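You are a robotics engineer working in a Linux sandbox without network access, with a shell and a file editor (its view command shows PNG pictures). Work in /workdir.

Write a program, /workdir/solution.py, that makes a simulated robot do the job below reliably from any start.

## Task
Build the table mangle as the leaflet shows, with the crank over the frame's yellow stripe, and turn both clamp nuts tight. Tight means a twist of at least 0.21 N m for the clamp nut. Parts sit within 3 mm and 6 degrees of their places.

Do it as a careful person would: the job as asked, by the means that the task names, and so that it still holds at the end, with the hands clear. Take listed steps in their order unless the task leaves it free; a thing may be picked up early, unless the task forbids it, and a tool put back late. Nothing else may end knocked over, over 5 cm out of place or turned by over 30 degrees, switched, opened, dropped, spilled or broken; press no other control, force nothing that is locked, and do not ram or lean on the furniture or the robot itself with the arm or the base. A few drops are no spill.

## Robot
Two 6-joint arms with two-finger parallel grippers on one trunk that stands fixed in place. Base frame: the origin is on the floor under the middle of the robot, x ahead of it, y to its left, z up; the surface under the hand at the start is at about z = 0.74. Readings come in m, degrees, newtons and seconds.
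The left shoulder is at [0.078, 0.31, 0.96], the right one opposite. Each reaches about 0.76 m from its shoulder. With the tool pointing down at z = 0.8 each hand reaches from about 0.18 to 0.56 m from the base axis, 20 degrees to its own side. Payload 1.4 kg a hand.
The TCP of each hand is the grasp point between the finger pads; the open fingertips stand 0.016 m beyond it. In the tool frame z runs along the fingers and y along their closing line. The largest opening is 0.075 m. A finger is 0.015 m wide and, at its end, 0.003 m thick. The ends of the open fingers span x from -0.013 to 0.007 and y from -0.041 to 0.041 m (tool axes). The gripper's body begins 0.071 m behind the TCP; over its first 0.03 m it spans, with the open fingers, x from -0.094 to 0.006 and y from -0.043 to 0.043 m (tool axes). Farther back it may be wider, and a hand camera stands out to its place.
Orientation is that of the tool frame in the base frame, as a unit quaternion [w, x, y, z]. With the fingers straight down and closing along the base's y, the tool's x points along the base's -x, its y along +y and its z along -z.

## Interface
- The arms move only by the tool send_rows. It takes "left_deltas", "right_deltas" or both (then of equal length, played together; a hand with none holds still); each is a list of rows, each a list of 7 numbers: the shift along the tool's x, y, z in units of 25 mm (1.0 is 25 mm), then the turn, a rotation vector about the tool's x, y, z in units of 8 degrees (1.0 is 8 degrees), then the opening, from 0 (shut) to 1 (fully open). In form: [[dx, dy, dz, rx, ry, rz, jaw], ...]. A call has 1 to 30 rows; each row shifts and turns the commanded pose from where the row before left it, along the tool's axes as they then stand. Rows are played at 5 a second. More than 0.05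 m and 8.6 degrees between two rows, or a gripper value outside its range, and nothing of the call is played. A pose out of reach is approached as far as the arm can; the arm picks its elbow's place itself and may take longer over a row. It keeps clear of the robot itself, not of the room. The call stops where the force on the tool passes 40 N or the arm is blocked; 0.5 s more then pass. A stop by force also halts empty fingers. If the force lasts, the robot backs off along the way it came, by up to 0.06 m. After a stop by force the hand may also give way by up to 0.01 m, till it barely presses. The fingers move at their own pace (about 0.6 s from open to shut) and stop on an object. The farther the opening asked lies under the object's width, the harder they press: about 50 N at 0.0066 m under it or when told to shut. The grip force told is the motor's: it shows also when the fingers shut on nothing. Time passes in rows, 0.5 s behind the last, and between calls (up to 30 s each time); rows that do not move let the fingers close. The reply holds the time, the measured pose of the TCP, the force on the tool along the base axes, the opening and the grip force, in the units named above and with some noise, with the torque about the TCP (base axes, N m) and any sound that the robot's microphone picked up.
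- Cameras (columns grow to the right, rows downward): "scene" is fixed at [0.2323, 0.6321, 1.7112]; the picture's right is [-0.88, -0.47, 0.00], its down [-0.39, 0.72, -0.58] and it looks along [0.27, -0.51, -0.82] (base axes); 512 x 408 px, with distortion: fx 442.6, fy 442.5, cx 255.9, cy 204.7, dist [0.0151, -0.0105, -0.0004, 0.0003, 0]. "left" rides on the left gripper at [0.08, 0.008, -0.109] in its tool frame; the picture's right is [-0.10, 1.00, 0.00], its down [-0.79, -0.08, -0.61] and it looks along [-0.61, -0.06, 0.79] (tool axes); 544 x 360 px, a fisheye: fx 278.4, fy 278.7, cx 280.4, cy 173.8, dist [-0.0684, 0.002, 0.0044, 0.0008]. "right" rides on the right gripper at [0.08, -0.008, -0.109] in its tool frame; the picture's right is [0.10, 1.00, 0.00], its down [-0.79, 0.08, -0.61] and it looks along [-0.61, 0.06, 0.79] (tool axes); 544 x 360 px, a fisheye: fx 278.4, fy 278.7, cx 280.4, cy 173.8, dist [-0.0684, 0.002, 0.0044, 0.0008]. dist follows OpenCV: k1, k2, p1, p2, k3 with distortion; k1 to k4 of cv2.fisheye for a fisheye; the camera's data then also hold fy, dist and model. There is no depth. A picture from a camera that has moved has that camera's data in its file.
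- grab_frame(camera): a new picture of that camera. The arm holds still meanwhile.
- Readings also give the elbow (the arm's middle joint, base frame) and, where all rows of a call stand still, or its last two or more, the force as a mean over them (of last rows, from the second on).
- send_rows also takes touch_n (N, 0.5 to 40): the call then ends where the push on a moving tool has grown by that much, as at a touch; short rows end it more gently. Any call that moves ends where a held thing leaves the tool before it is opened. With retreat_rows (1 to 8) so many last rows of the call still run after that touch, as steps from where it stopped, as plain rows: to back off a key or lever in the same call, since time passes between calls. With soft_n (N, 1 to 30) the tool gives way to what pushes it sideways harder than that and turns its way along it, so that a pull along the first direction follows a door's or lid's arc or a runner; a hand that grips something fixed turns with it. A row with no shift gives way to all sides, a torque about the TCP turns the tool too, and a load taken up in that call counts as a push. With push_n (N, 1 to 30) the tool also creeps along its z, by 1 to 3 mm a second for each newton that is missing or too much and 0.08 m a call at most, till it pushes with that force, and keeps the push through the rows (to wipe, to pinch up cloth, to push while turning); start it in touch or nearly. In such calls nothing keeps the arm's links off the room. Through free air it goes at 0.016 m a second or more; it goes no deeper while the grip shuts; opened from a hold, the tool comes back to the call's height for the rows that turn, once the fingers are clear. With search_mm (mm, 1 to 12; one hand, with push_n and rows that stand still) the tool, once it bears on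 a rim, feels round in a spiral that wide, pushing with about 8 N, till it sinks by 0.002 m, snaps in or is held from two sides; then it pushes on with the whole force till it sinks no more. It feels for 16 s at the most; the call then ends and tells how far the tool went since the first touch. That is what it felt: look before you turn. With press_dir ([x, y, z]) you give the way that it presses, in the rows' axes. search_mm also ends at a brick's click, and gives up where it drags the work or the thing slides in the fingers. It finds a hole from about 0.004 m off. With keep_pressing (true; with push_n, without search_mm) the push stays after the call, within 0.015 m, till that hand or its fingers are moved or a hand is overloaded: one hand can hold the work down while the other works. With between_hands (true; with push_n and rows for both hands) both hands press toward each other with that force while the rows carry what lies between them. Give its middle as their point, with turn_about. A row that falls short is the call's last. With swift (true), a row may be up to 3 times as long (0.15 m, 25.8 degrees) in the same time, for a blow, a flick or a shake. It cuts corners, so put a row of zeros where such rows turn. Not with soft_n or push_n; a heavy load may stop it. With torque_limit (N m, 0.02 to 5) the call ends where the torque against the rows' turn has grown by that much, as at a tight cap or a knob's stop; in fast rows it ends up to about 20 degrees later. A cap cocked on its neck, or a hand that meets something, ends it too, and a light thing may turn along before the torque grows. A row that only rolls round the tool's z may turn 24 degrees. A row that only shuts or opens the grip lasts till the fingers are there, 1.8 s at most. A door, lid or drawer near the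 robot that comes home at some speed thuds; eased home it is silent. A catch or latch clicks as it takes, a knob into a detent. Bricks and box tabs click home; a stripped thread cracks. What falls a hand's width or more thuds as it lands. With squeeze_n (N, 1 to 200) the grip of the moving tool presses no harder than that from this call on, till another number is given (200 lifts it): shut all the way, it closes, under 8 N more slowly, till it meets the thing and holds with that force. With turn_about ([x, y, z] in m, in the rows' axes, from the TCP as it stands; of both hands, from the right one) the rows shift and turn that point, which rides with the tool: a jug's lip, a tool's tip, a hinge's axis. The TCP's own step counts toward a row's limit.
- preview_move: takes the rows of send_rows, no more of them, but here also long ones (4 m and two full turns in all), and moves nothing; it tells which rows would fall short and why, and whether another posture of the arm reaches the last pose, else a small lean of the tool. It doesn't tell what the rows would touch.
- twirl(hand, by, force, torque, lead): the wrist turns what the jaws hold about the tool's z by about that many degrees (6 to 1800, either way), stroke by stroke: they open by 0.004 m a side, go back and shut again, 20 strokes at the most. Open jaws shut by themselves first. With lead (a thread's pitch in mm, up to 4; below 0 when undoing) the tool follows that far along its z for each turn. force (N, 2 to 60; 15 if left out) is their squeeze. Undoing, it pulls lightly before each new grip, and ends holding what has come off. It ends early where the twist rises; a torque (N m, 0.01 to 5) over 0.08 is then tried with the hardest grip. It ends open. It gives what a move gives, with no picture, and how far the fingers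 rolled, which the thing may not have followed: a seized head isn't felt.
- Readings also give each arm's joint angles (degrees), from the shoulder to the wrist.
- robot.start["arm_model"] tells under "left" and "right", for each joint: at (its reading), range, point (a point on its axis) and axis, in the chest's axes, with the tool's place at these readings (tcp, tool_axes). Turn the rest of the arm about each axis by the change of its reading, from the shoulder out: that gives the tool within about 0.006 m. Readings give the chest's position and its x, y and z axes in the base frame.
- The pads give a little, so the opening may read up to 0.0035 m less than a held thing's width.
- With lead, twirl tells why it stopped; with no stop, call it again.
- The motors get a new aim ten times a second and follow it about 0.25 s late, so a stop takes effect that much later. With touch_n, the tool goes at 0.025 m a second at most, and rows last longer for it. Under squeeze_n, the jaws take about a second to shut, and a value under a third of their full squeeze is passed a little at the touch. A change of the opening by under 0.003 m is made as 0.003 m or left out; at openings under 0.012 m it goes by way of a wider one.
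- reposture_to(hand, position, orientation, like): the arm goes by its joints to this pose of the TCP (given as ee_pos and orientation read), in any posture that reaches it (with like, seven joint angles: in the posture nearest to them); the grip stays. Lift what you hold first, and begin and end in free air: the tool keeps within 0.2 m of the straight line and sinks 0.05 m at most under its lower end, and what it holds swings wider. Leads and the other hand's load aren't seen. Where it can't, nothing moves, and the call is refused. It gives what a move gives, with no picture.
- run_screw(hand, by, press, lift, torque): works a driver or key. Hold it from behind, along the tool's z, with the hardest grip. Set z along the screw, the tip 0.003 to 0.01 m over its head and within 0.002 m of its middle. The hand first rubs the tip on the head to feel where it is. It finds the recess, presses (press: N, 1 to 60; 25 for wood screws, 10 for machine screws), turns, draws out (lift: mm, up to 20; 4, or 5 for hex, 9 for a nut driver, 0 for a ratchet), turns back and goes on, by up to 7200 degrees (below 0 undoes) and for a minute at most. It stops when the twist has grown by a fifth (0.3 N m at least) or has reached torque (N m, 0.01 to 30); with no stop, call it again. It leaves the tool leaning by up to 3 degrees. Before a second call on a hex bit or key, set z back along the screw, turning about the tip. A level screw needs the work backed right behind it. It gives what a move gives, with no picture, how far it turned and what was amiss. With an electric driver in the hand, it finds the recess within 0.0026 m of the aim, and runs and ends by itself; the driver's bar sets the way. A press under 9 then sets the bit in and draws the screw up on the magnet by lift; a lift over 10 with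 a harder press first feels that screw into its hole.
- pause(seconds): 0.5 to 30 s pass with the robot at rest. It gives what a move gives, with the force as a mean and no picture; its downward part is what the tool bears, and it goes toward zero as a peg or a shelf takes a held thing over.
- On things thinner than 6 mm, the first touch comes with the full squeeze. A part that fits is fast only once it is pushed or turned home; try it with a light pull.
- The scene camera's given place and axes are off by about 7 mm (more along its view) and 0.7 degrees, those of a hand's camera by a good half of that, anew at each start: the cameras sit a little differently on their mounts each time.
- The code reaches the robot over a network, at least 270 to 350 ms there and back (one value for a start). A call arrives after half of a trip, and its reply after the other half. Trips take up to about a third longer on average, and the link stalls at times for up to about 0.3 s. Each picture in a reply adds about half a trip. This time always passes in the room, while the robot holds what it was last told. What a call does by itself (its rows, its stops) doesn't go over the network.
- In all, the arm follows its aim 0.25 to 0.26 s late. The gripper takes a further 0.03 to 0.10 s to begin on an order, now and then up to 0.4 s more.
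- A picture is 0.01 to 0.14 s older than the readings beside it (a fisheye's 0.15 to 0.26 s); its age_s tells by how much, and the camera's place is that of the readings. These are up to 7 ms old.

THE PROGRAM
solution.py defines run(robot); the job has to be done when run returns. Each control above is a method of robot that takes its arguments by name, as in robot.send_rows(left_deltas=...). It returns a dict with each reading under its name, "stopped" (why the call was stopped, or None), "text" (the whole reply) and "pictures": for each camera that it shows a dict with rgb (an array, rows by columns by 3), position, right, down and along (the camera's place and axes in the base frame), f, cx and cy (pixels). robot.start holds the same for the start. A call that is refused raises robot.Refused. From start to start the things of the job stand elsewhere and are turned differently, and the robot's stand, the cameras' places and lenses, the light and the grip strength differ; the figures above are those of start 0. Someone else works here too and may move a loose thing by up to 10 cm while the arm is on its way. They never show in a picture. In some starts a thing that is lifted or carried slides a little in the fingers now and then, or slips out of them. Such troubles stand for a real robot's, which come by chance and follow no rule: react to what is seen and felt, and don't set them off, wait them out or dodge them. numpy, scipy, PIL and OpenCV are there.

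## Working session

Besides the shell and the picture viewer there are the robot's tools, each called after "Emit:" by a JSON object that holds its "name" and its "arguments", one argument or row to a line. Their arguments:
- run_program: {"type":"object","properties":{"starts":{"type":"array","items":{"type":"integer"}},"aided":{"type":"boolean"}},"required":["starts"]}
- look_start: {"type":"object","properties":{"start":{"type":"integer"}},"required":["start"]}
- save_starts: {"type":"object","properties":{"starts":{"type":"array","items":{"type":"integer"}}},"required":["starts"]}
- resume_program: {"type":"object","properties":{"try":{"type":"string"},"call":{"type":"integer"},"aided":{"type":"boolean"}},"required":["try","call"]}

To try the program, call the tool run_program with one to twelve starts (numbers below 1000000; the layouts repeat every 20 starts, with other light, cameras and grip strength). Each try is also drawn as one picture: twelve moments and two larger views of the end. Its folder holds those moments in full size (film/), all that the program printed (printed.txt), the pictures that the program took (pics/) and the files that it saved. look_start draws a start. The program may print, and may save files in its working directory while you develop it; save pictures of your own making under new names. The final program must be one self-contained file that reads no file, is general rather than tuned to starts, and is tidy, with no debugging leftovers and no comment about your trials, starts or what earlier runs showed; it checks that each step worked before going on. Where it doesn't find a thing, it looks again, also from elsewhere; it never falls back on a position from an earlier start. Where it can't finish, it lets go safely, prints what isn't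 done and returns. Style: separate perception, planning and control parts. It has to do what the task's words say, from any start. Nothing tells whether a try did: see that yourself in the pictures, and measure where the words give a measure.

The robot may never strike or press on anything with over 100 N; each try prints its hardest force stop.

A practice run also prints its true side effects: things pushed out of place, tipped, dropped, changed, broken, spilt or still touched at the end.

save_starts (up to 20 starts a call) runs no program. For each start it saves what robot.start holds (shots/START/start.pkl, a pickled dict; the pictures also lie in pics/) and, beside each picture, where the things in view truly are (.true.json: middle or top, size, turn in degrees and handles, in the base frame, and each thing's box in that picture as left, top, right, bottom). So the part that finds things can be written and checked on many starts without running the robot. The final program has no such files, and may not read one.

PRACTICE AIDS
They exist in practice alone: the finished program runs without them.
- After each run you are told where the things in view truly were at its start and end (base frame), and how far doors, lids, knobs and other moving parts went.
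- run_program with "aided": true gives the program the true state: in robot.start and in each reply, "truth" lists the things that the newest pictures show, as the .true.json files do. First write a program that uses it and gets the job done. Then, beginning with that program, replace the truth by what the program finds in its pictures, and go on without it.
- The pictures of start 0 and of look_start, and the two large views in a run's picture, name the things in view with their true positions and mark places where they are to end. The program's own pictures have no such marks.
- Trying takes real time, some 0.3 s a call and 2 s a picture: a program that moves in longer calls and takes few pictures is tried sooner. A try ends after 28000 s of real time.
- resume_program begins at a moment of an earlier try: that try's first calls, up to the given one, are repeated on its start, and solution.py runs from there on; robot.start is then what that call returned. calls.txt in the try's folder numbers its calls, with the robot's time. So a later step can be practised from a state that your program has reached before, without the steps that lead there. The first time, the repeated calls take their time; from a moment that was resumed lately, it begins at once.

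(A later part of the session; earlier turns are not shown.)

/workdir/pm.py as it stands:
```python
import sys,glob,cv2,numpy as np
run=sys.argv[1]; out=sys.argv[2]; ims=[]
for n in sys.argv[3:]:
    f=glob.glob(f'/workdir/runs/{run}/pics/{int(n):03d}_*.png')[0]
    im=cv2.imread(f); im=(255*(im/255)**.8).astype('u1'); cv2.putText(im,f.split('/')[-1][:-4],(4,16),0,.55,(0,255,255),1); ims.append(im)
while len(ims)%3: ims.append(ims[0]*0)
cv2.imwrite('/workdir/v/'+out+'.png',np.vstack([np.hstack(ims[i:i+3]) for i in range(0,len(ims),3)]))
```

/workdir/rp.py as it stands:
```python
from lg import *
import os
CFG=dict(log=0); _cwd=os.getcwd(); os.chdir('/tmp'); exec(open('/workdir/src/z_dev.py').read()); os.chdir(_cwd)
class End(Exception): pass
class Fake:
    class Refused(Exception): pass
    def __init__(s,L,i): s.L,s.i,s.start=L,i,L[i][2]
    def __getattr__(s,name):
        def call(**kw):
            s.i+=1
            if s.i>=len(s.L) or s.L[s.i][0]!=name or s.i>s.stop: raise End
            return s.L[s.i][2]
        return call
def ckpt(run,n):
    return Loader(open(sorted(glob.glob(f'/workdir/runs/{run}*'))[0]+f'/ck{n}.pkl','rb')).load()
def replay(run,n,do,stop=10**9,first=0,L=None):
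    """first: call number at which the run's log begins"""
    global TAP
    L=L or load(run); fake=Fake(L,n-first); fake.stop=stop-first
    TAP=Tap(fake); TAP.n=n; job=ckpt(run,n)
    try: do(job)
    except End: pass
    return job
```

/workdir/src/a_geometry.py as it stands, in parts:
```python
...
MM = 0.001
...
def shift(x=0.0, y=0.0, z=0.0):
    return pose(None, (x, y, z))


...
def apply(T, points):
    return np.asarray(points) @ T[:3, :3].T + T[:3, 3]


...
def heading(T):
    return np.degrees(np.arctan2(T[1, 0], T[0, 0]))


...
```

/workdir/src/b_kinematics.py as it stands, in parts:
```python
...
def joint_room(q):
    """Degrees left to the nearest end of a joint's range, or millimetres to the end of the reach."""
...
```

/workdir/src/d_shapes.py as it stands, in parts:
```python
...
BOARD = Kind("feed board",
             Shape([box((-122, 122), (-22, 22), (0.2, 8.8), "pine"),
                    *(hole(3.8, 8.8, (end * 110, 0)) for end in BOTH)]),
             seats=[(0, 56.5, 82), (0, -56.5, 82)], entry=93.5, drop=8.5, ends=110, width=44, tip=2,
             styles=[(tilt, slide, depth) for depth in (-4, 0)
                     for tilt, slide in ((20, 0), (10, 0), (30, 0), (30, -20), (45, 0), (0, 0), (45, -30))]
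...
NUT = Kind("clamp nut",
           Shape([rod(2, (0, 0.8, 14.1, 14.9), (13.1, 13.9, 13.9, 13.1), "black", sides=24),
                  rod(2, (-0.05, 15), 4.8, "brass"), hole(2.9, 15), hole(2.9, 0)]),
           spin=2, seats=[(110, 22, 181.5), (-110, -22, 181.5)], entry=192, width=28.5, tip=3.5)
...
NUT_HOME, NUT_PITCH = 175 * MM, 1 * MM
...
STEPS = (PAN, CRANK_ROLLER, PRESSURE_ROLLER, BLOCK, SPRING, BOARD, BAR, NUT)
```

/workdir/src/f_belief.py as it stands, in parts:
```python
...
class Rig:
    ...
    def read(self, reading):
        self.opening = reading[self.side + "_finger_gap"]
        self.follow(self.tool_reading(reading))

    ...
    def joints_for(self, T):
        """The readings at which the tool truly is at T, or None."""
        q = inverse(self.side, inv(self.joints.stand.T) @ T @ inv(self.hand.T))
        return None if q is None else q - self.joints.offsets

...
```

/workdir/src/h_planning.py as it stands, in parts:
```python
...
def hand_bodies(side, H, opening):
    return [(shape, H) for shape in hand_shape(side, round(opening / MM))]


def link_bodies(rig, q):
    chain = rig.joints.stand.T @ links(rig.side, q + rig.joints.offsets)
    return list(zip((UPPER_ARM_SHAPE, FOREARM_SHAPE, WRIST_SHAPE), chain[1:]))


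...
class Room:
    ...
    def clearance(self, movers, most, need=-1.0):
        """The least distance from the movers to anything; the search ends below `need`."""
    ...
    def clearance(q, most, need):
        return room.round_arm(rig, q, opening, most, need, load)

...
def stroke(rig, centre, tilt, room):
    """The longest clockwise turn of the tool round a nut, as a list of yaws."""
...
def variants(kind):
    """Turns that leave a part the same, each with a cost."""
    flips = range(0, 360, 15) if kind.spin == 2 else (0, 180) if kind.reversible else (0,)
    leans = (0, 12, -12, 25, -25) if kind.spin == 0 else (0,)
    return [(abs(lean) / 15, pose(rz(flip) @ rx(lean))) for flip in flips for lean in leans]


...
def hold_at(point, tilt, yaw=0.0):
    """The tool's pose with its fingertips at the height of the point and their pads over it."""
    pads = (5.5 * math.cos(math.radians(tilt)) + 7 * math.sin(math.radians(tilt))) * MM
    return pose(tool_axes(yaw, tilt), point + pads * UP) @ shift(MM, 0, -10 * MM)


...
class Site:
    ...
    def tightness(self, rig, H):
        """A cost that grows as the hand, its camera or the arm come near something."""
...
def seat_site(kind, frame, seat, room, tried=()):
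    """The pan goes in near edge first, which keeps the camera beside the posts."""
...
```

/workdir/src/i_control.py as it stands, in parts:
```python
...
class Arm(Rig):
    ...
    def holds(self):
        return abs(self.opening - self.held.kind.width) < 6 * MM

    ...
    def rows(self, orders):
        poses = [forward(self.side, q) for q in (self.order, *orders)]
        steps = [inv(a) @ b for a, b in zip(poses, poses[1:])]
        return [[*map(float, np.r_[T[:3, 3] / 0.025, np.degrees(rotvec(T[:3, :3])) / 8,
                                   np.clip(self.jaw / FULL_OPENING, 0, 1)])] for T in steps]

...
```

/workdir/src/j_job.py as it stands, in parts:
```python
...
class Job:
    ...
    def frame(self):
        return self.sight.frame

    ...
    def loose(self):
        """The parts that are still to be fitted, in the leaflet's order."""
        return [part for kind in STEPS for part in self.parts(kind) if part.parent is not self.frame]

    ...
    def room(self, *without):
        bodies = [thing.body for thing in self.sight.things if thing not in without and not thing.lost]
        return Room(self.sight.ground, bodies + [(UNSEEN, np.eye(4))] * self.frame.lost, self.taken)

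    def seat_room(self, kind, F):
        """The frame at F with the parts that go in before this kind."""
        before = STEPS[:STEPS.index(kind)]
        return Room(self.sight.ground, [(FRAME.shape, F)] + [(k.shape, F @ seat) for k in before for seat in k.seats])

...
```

View /workdir/v/a2013.png

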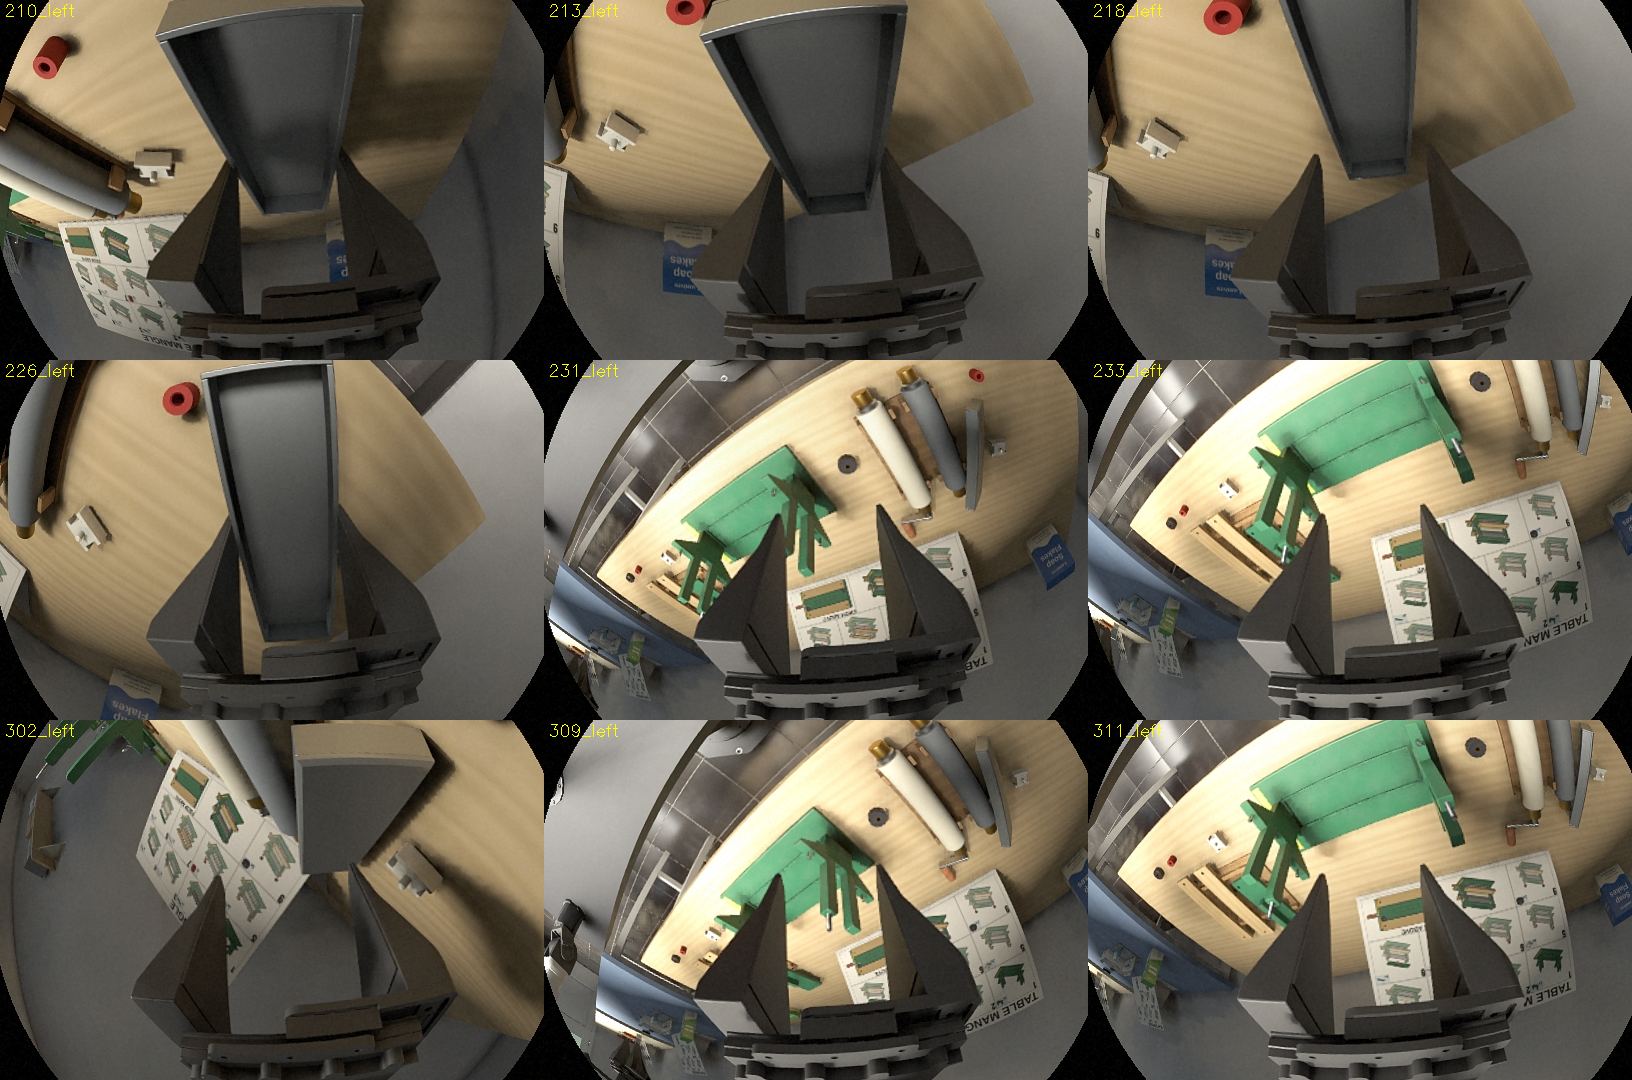

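```bash
cd /workdir && python pm.py 051_start2013 b2013 235 238 242 244 246 248 250 252 256 && cat lg.py | head -20 && grep "=====\|take " runs/048_start78/dev.txt | cut -c1-110 | head -70
```

```text
from lib import *
def load(run):
    run=sorted(glob.glob(f'/workdir/runs/{run}*'))[0]; f=open(run+'/log.pkl','rb'); L=[]
    while True:
        try: L.append(pickle.load(f))
        except EOFError: return L
def brief(L,a,b,sides=('left','right')):
    for i in range(a,min(b,len(L))):
        name,kw,r=L[i]
        if name=='grab_frame': print(i,'pic',kw['camera']); continue
        o={k:v for k,v in kw.items() if 'deltas' not in k}
        print(i,name[:4],[len(kw.get(s+'_deltas',[])) for s in SIDES],o or '',f"{r['time']:.0f}s",*[f"{s[0]} {(np.array(r[s+'_ee_pos'])*1e3).round(1)} F{np.array(r[s+'_ft_force']).round(0)} M{np.array(r[s+'_wrist_torque'])} g{r[s+'_finger_gap']*1e3:.1f}" for s in sides if s+'_deltas' in kw],r['stopped'] or '')
def mont(run,names,cols=3,out='v/a.png'):
    run=sorted(glob.glob(f'/workdir/runs/{run}*'))[0]
    fs=[f for n in names for f in sorted(glob.glob(f'{run}/o{n}*'))]
    montage([np.array(Image.open(f)) for f in fs],cols,out,labels=[f.split('/')[-1] for f in fs])
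def raw(L,idx,cols=2,s=1.3,out='v/a.png',gamma=.8):
    montage([(255*(np.array(list(L[i][2]['pictures'].values())[0]['rgb'])/255.)**gamma).astype('u1') for i in idx],cols,out,s,labels=idx)
def orders(L,side,a,b,T0):
    """nominal commanded pose after each call a..b-1 from T0"""
[25 47s] ===== place_frame
[25 47s] ===== carry clamp nut right (0, 0, 0) cost 2.0
[25 47s] take clamp nut right (0, 0, 0) cost 2.0
[38 110s] ===== carry clamp nut left (15, 0, 0) cost 0.5
[38 110s] take clamp nut left (15, 0, 0) cost 0.5
[53 150s] ===== carry bearing block left (15, 0, 0) cost 0.4
[53 150s] take bearing block left (15, 0, 0) cost 0.4
[66 182s] ===== carry rubber spring left (45, 0, 0) cost 1.7
[66 182s] take rubber spring left (45, 0, 0) cost 1.7
[80 219s] ===== carry bearing block left (30, 0, 0) cost 1.7
[80 219s] take bearing block left (30, 0, 0) cost 1.7
[95 260s] ===== pull
[116 320s] ===== fit_part drip pan
[116 320s] ===== carry drip pan left (30, 0, 0) cost 2.3
[116 320s] take drip pan left (30, 0, 0) cost 2.3
[143 379s] ===== fit_part drip pan
[143 379s] ===== carry drip pan left (45, 0, 0) cost 2.7
[143 379s] take drip pan left (45, 0, 0) cost 2.7
[158 423s] take drip pan left (0, -15, 0) cost 1.5
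[180 491s] ===== fit_part crank roller
[180 491s] ===== carry crank roller left (20, 0, 0) cost 3.5
[180 491s] take crank roller left (20, 0, 0) cost 3.5
[194 529s] take crank roller left (0, 3, 0) cost 3.6
[218 601s] ===== fit_part pressure roller
[218 601s] take pressure roller left (30, 0, 0) cost 4.4
[254 680s] ===== fit_part pressure roller
[254 680s] take pressure roller left (45, -20, 0) cost 4.0
[277 756s] ===== fit_part bearing block
[277 756s] take bearing block left (30, 0, 0) cost 1.2
[300 820s] ===== fit_part bearing block
[300 820s] take bearing block left (45, 0, 0) cost 4.9
[324 889s] ===== fit_part rubber spring
[324 889s] take rubber spring left (30, 0, 0) cost 0.9
[345 947s] ===== fit_part rubber spring
[345 947s] take rubber spring right (30, 0, 0) cost 0.8
[367 1009s] ===== fit_part feed board
[367 1009s] take feed board right (20, 0, -4) cost 3.2
[391 1075s] ===== fit_part feed board
[391 1075s] take feed board right (30, -20, -4) cost 9.5
[414 1141s] ===== fit_part top bar
[414 1141s] take top bar right (45, 0, 0) cost 3.2
[438 1207s] ===== fit_part clamp nut
[438 1207s] take clamp nut right (30, 0, 0) cost 1.1
[462 1274s] ===== fit_part clamp nut
[462 1274s] take clamp nut left (30, 0, 0) cost 1.0
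[486 1342s] ===== tighten clamp nut
[580 1646s] ===== tighten clamp nut
[592 1670s] ===== tighten clamp nut
[673 1938s] ===== tighten clamp nut
```

View /workdir/v/b2013.png

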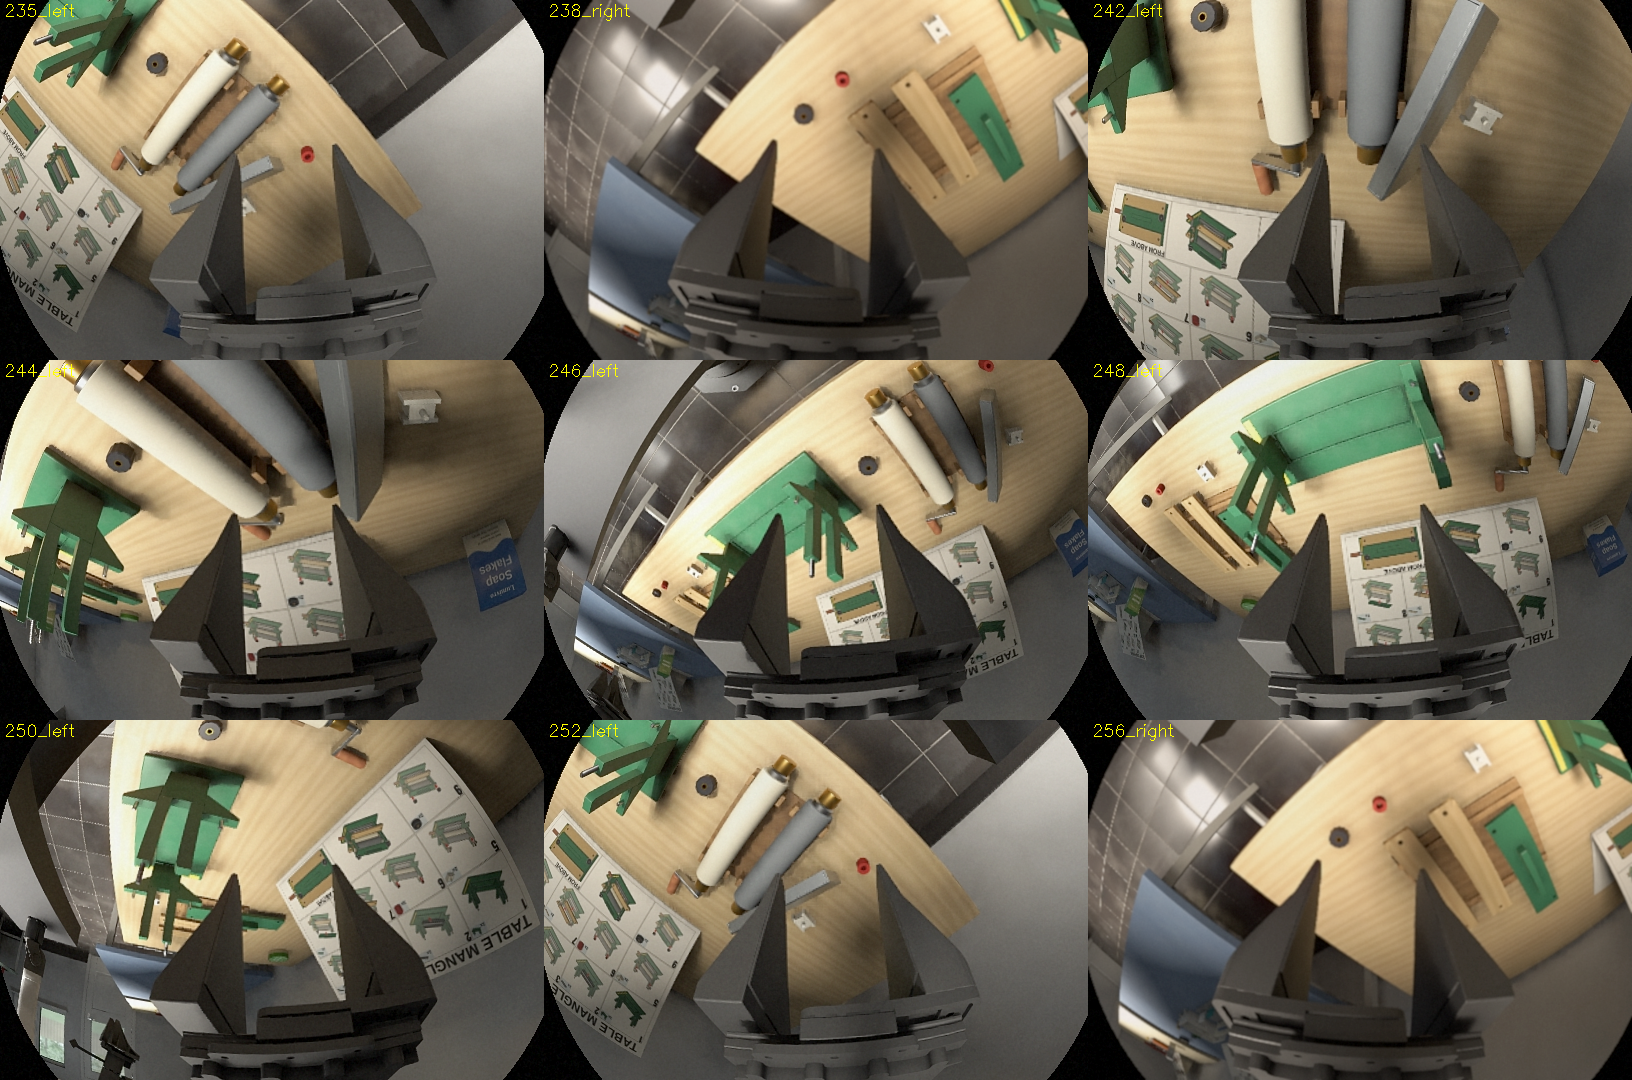

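```bash
cd /workdir && cat > u1.py <<'E'
exec(open('rp.py').read())
job=ckpt('048_start78',391)
g=job.sight.ground; rows=np.flatnonzero(g.table.any(1)); print('table begins',g.CORNER[0]+rows[0]*g.CELL,'frame',job.frame.T[:3,3],heading(job.frame.T))
for a in job.arms: print(a.side,a.joints.offsets)
part=job.loose()[0]; F0=job.frame.T.copy()
for dx in (0,.01,.02,.03):
    F=shift(dx)@F0
    site=seat_site(BOARD,F,part.seat,job.seat_room(BOARD,F))
    for a in job.arms:
        out=[]
        for k,(c,hold) in enumerate(holds(BOARD)):
            best=(-99,None)
            for _,turn in variants(BOARD):
                H=site.T@turn@hold; r=min(joint_room(a.joints_for(shift(z=site.rise)@H)),joint_room(a.joints_for(H)))
                if r>best[0]: best=(r,H)
            if best[0]>0: out.append(f'{BOARD.styles[k]} r{best[0]:.0f} t{site.tightness(a,best[1]):.1f}')
        print(dx,a.side,*out,sep=' | ')
E
python u1.py; cat p2.py | head -60
```

```text
table begins 0.38750000000000007 frame [ 0.5 -0.   0.7] -91.57695592846333
left [-0.1  1.4  0.1  0.5 -0.3 -2.5]
right [ 0.3  0.5 -0.5 -0.  -1.1 -3. ]
0 | left | (30, -20, -4) r7 t2.8 | (45, 0, -4) r30 tinf | (45, -30, -4) r37 tinf | (30, -20, 0) r6 t1.5 | (45, 0, 0) r29 tinf | (45, -30, 0) r36 tinf | (30, -105, 0) r24 tinf | (45, -100, 0) r34 tinf | (45, -60, 0) r37 tinf
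0 | right | (30, 0, -4) r3 t2.8 | (30, -20, -4) r11 t2.8 | (45, 0, -4) r36 tinf | (45, -30, -4) r42 tinf | (30, 0, 0) r2 t1.5 | (30, -20, 0) r10 t1.5 | (45, 0, 0) r35 tinf | (45, -30, 0) r41 tinf | (30, -105, 0) r26 tinf | (45, -100, 0) r36 tinf | (45, -60, 0) r39 tinf
0.01 | left | (45, 0, -4) r21 tinf | (45, -30, -4) r28 tinf | (45, 0, 0) r20 tinf | (45, -30, 0) r27 tinf | (30, -105, 0) r19 tinf | (45, -100, 0) r31 tinf | (45, -60, 0) r32 tinf
0.01 | right | (30, -20, -4) r2 t2.8 | (45, 0, -4) r27 tinf | (45, -30, -4) r35 tinf | (30, -20, 0) r1 t1.5 | (45, 0, 0) r26 tinf | (45, -30, 0) r34 tinf | (30, -105, 0) r23 tinf | (45, -100, 0) r34 tinf | (45, -60, 0) r37 tinf
0.02 | left | (45, 0, -4) r12 tinf | (45, -30, -4) r18 tinf | (45, 0, 0) r11 tinf | (45, -30, 0) r18 tinf | (30, -105, 0) r10 tinf | (45, -100, 0) r26 tinf | (45, -60, 0) r23 tinf
0.02 | right | (45, 0, -4) r17 tinf | (45, -30, -4) r25 tinf | (45, 0, 0) r16 tinf | (45, -30, 0) r24 tinf | (30, -105, 0) r16 tinf | (45, -100, 0) r31 tinf | (45, -60, 0) r30 tinf
0.03 | left | (45, 0, -4) r2 tinf | (45, -30, -4) r9 tinf | (45, 0, 0) r1 tinf | (45, -30, 0) r8 tinf | (30, -105, 0) r0 tinf | (45, -100, 0) r17 tinf | (45, -60, 0) r13 tinf
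0.03 | right | (45, 0, -4) r8 tinf | (45, -30, -4) r15 tinf | (45, 0, 0) r7 tinf | (45, -30, 0) r14 tinf | (30, -105, 0) r6 tinf | (45, -100, 0) r25 tinf | (45, -60, 0) r20 tinf
from off import *
import sys
class R: pass
FRONT={0:.29,1:.335,10:.29,2:.34,3:.34,4:.24,6:.29,7:.24,8:.19,9:.24,11:.24,13:.29,15:.24,17:.34}
Z=np.zeros((6,6))
class Off(Job):
    def __init__(s,st,seed=0):
        r=R(); r.start=pickle.load(open(f'shots/{st}/start.pkl','rb')); super().__init__(r); s.log=[]
        for k,T in (from_truth(t) for t in truth(st)):
            t=[t for t in s.sight.things if t.kind is k and t.lost]
            if t: t[0].put(None,T,Z); t[0].lost=False
        F=s.frame.T; X,Y=np.moveaxis(Ground.places(0)[...,:2],2,0); x,y=F[:2,3]; tall=(X>x+.17)&(abs(Y-y)<.23)
        s.sight.ground=Ground((X>FRONT.get(st,x-.27))&(abs(Y-y)<.62),tall)
        rnd=np.random.default_rng(seed*100+st)
        if seed:
            for a in s.arms:
                at=np.r_[np.arange(200)[a.joints.at],np.arange(200)[a.joints.stand.at]]; x=rnd.multivariate_normal(np.zeros(12),s.sight.belief.cov[np.ix_(at,at)]*.6)
                a.joints.nudge(x[:6]); a.joints.stand.nudge(x[6:])
        def move(arm,qs,settle=False):
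            if qs: arm.joints.q=qs[-1]
            arm.opening=arm.jaw; s.rows+=len(qs)
        s.drive.move=move; s.rows=0
    def take(s,part,t):
        arm,H=t.rig,t.take; arm.hold=t.hold; part.tried.append((arm,t.hold))
        s.withdraw(s.other(arm)); arm.jaw=part.kind.width+PLAY_TO_TAKE; s.travel(arm,shift(z=HOVER)@H); part.put(arm.hand,inv(H)@part.pose(),0); arm.held=part; arm.jaw=arm.opening=part.kind.width
        s.log.append(arm.side[0]+':'+part.kind.name.split()[-1 if 'roller' not in part.kind.name else 0][:3])
    def set_down(s,arm,t):
        s.travel(arm,shift(z=HOVER)@t.leave); p=arm.held; p.put(None,t.leave@p.T,0); arm.held=None; s.log[-1]+='>T'
    def insert(s,arm,t):
        s.travel(arm,shift(z=t.site.rise)@t.leave); p=arm.held; p.put(s.frame,seated(p.kind,inv(s.frame.T)@t.leave@p.T,p.seat),0); arm.held=None; s.log[-1]+=f'{t.cost:.0f}'
    lay_in=insert
    def confirm(s,*a): pass
    def tighten(s,nut):
        centre = apply(s.frame.pose(), [*nut.seat[:2, 3], NUT_HOME + 4.5 * MM])
        s.log.append('n%d'%max(len(stroke(arm, centre, tilt, s.room(nut))) for tilt in (20, 30, 12) for arm in s.arms)); nut.tight=True
    def pull(s,p):
        for arm in s.arms: s.withdraw(arm)
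        for arm,G in p.grips.items(): arm.jaw=WING_PLAY; s.travel(arm,shift(z=HOVER)@s.frame.pose()@G)
        s.frame.T=p.poses[-1]
        for arm,G in p.grips.items(): arm.joints.q=arm.aim(shift(z=HOVER)@s.frame.pose()@G)
        s.log.append(f'P{len(p.grips)}({s.frame.T[0,3]:.2f},{s.frame.T[1,3]:.2f},{heading(s.frame.T):.0f})')
if __name__=="__main__":
  seed=int(sys.argv[1])
  for st in map(int,sys.argv[2:]):
    j=Off(st,seed); t0=time.time(); bad=0; res='ok'
    while bad<3:
        try:
            if not j.next_step(): break
        except Setback as e: j.log.append('!!'+str(e)); bad+=1
    print(st,'ok' if bad<3 else 'FAIL',f'{time.time()-t0:.0f}s',' '.join(j.log),flush=True)
```

```bash
cd /workdir && ls runs/051_start2018/pics/*.png | sed 's/.*\///; s/.png//' | sort -n | tail -95 | head -40 | tr '\n' ' '
```

```text
398_left 400_left 402_left 404_left 406_left 408_right 410_right 412_right 414_right 417_right 420_left 425_left 428_left 431_left 436_left 440_left 443_right 447_right 451_right 453_right 457_right 462_right 465_left 467_left 469_left 471_left 473_left 475_left 477_right 479_right 481_right 483_right 485_right 488_right 490_right 493_left 495_left 497_left 499_left 501_left 
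```

View /workdir/runs/051_start2018/film/11_1668s.png

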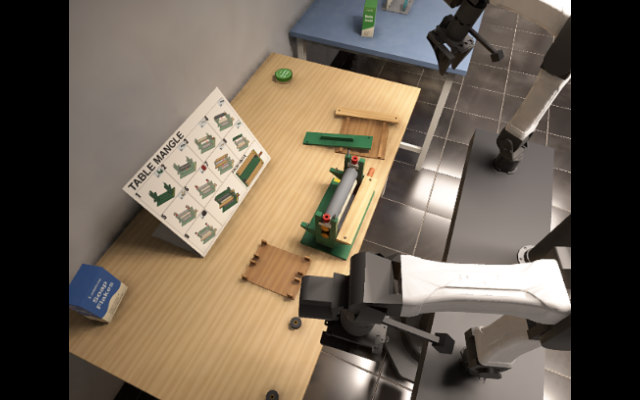

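```bash
cd /workdir && cat > u2.py <<'E'
exec(open('rp.py').read())
job=ckpt('048_start78',391)
part=job.loose()[0]; F0=job.frame.T.copy()
for dx in (.01,.025):
  F=shift(dx)@F0
  site=seat_site(BOARD,F,part.seat,job.seat_room(BOARD,F))
  for a in job.arms[1:]:
    print('dx',dx,a.side,'rows tilt, cols slide 0,-15,-30,-45,-60: room/hand/cam/links')
    for tilt in (25,30,33,36,39,42,45):
        out=[]
        for slide in (0,-15,-30,-45,-60):
            hold=hold_at(np.array([slide*MM,0,BOARD.tip-4*MM]),tilt); best=(-99,None)
            for _,turn in variants(BOARD):
                H=site.T@turn@hold; r=min(joint_room(a.joints_for(shift(z=site.rise)@H)),joint_room(a.joints_for(H)))
                if r>best[0]: best=(r,H)
            if best[0]<0: out.append('      -       '); continue
            H=best[1]; q=a.joints_for(H); op=BOARD.width+site.play
            hands,cams=zip(*(hand_bodies(a.side,shift(z=h)@H,op) for h in np.linspace(0,site.rise,2)))
            out.append(f'{best[0]:3.0f}/'+'/'.join(f'{site.room.clearance(m,.03)*1e3:3.0f}' for m in (hands,cams,link_bodies(a,q)[1:])))
        print(tilt,*out,sep='  ')
# how far may the frame stand for each part
for seed_dx in np.arange(0,.061,.01):
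    F=shift(seed_dx)@F0; out=[]
    for kind in STEPS:
        for seat in kind.seats:
            s=seat_site(kind,F,seat,job.seat_room(kind,F)); c=min(s.best(a,k)[0]+holds(kind)[k][0] for a in job.arms for k in range(len(holds(kind))))
            out.append(f'{kind.name.split()[-1][:4]} {c:.0f}')
    print(f'{F[0,3]:.3f}',*out,[max(len(stroke(arm,apply(F,[*seat[:2,3],NUT_HOME+4.5*MM]),tilt,job.seat_room(NUT,F))) for tilt in (20,30,12) for arm in job.arms) for seat in NUT.seats])
E
python u2.py
```

```text
dx 0.01 right rows tilt, cols slide 0,-15,-30,-45,-60: room/hand/cam/links
25        -               -               -           1/ -5/ 30/ 30    6/ -5/ 30/ 30
30        -               -           6/ -5/ 29/ 28   11/ -5/ 30/ 26   15/ -5/ 30/ 30
33    1/ -6/ 24/ 30    6/ -6/ 24/ 29   12/ -6/ 30/ 24   16/ -6/ 30/ 26   21/ -9/ 30/ 30
36    7/ -6/ 24/ 30   13/ -6/ 24/ 25   17/ -6/ 30/ 21   22/ -6/ 30/ 26   26/-11/ 30/ 27
39   14/ -7/ 24/ 24   19/ -7/ 25/ 21   23/ -7/ 30/ 21   27/ -7/ 30/ 23   31/-13/ 30/ 27
42   20/ -8/ 24/ 22   25/ -8/ 28/ 17   29/ -8/ 30/ 18   33/-10/ 30/ 22   35/-13/ 30/ 25
45   27/ -9/ 23/ 19   31/ -9/ 30/ 15   35/ -9/ 30/ 16   38/-13/ 30/ 20   37/-13/ 30/ 24
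dx 0.025 right rows tilt, cols slide 0,-15,-30,-45,-60: room/hand/cam/links
25        -               -               -               -               -       
30        -               -               -               -           1/ -5/ 30/ 30
33        -               -               -           2/ -6/ 30/ 26    6/ -9/ 30/ 30
36        -               -           3/ -6/ 30/ 21    7/ -6/ 30/ 26   11/-11/ 30/ 28
39        -           5/ -7/ 25/ 21    9/ -7/ 30/ 21   13/ -7/ 30/ 23   16/-13/ 30/ 27
42    6/ -8/ 24/ 21   11/ -8/ 28/ 17   14/ -8/ 30/ 18   18/-10/ 30/ 22   21/-13/ 30/ 26
45   12/ -9/ 23/ 19   16/ -9/ 30/ 15   20/ -9/ 30/ 16   23/-13/ 30/ 20   26/-13/ 30/ 28
0.478 pan 0 roll 2 roll 2 bloc 1 bloc 1 spri 1 spri 1 boar 8 boar 3 bar 3 nut 1 nut 1 [19, 20]
0.488 pan 0 roll 3 roll 3 bloc 1 bloc 1 spri 1 spri 1 boar inf boar 3 bar 3 nut 1 nut 1 [17, 20]
0.498 pan 0 roll 3 roll 3 bloc 1 bloc 1 spri 1 spri 1 boar inf boar 3 bar 3 nut 1 nut 1 [17, 20]
0.508 pan 0 roll 4 roll 3 bloc 1 bloc 1 spri 1 spri 1 boar inf boar 3 bar 4 nut 1 nut 1 [16, 19]
0.518 pan 0 roll 5 roll 3 bloc 1 bloc 1 spri 1 spri 1 boar inf boar 3 bar 5 nut 1 nut 1 [15, 18]
0.528 pan 0 roll 9 roll 3 bloc 1 bloc 1 spri 1 spri 1 boar inf boar 3 bar 12 nut 1 nut 1 [13, 18]
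0.538 pan 0 roll inf roll 3 bloc 1 bloc 1 spri 1 spri 1 boar inf boar 3 bar inf nut 1 nut 1 [11, 17]
```

```bash
cd /workdir && ls && wc -l src/* && cat u2.py
```

```text
FP.pkl
b2.py
b3.py
bak
bench.pkl
bench.py
e1.py
e2.py
e3.py
e4.py
e5.py
e6.py
e7.py
e8.py
e9.py
ed.py
ex.sh
exp1.py
f1.py
f2.py
k1.py
k2.py
k3.py
k4.py
k5.py
k6.py
k7.py
k8.py
kb.sh
kin.pkl
kin2.pkl
lg.py
lib.py
m1.py
m2.py
mk.py
mkck.py
mkx.py
mont.py
o1.py
o2.py
off.py
old
p1.py
p2.py
p2all.sh
p3.py
p4.py
picl.py
pics
plot.py
pm.py
q1.py
q2.py
q3.py
q4.py
r1.py
r10.py
r11.py
r12.py
r13.py
r14.py
r2.py
r3.py
r4.py
r5.py
r6.py
r7.py
r8.py
r9.py
rays.pkl
refine.py
rp.py
runs
s1.py
s10.py
s11.py
s12.py
s13.py
s14.py
s15.py
s2.py
s3.py
s4.py
s5.py
s6.py
s7.py
s8.py
s9.py
sh.sh
shots
solution.py
src
st1.py
start0
sv
sv.py
t0.py
t1.py
t10.py
t11.py
t12.py
t13.py
t2.py
t3.py
t4.py
t5.py
t6.py
t7.py
t8.py
t9.py
truth.py
u1.py
u2.py
up.py
v
v004.pkl
vw
vw.py
vw2.py
vw3.py
vw4.py
vw5.py
   116 src/a_geometry.py
    76 src/b_kinematics.py
   104 src/c_solids.py
   167 src/d_shapes.py
   245 src/e_vision.py
   208 src/f_belief.py
   269 src/g1_ground.py
   206 src/g2_sight.py
   537 src/h_planning.py
   172 src/i_control.py
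   667 src/j_job.py
    76 src/x_base.py
    59 src/x_params.py
   289 src/z_dev.py
  3191 total
exec(open('rp.py').read())
job=ckpt('048_start78',391)
part=job.loose()[0]; F0=job.frame.T.copy()
for dx in (.01,.025):
  F=shift(dx)@F0
  site=seat_site(BOARD,F,part.seat,job.seat_room(BOARD,F))
  for a in job.arms[1:]:
    print('dx',dx,a.side,'rows tilt, cols slide 0,-15,-30,-45,-60: room/hand/cam/links')
    for tilt in (25,30,33,36,39,42,45):
        out=[]
        for slide in (0,-15,-30,-45,-60):
            hold=hold_at(np.array([slide*MM,0,BOARD.tip-4*MM]),tilt); best=(-99,None)
            for _,turn in variants(BOARD):
                H=site.T@turn@hold; r=min(joint_room(a.joints_for(shift(z=site.rise)@H)),joint_room(a.joints_for(H)))
                if r>best[0]: best=(r,H)
            if best[0]<0: out.append('      -       '); continue
            H=best[1]; q=a.joints_for(H); op=BOARD.width+site.play
            hands,cams=zip(*(hand_bodies(a.side,shift(z=h)@H,op) for h in np.linspace(0,site.rise,2)))
            out.append(f'{best[0]:3.0f}/'+'/'.join(f'{site.room.clearance(m,.03)*1e3:3.0f}' for m in (hands,cams,link_bodies(a,q)[1:])))
        print(tilt,*out,sep='  ')
# how far may the frame stand for each part
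for seed_dx in np.arange(0,.061,.01):
    F=shift(seed_dx)@F0; out=[]
    for kind in STEPS:
        for seat in kind.seats:
            s=seat_site(kind,F,seat,job.seat_room(kind,F)); c=min(s.best(a,k)[0]+holds(kind)[k][0] for a in job.arms for k in range(len(holds(kind))))
            out.append(f'{kind.name.split()[-1][:4]} {c:.0f}')
    print(f'{F[0,3]:.3f}',*out,[max(len(stroke(arm,apply(F,[*seat[:2,3],NUT_HOME+4.5*MM]),tilt,job.seat_room(NUT,F))) for tilt in (20,30,12) for arm in job.arms) for seat in NUT.seats])
```

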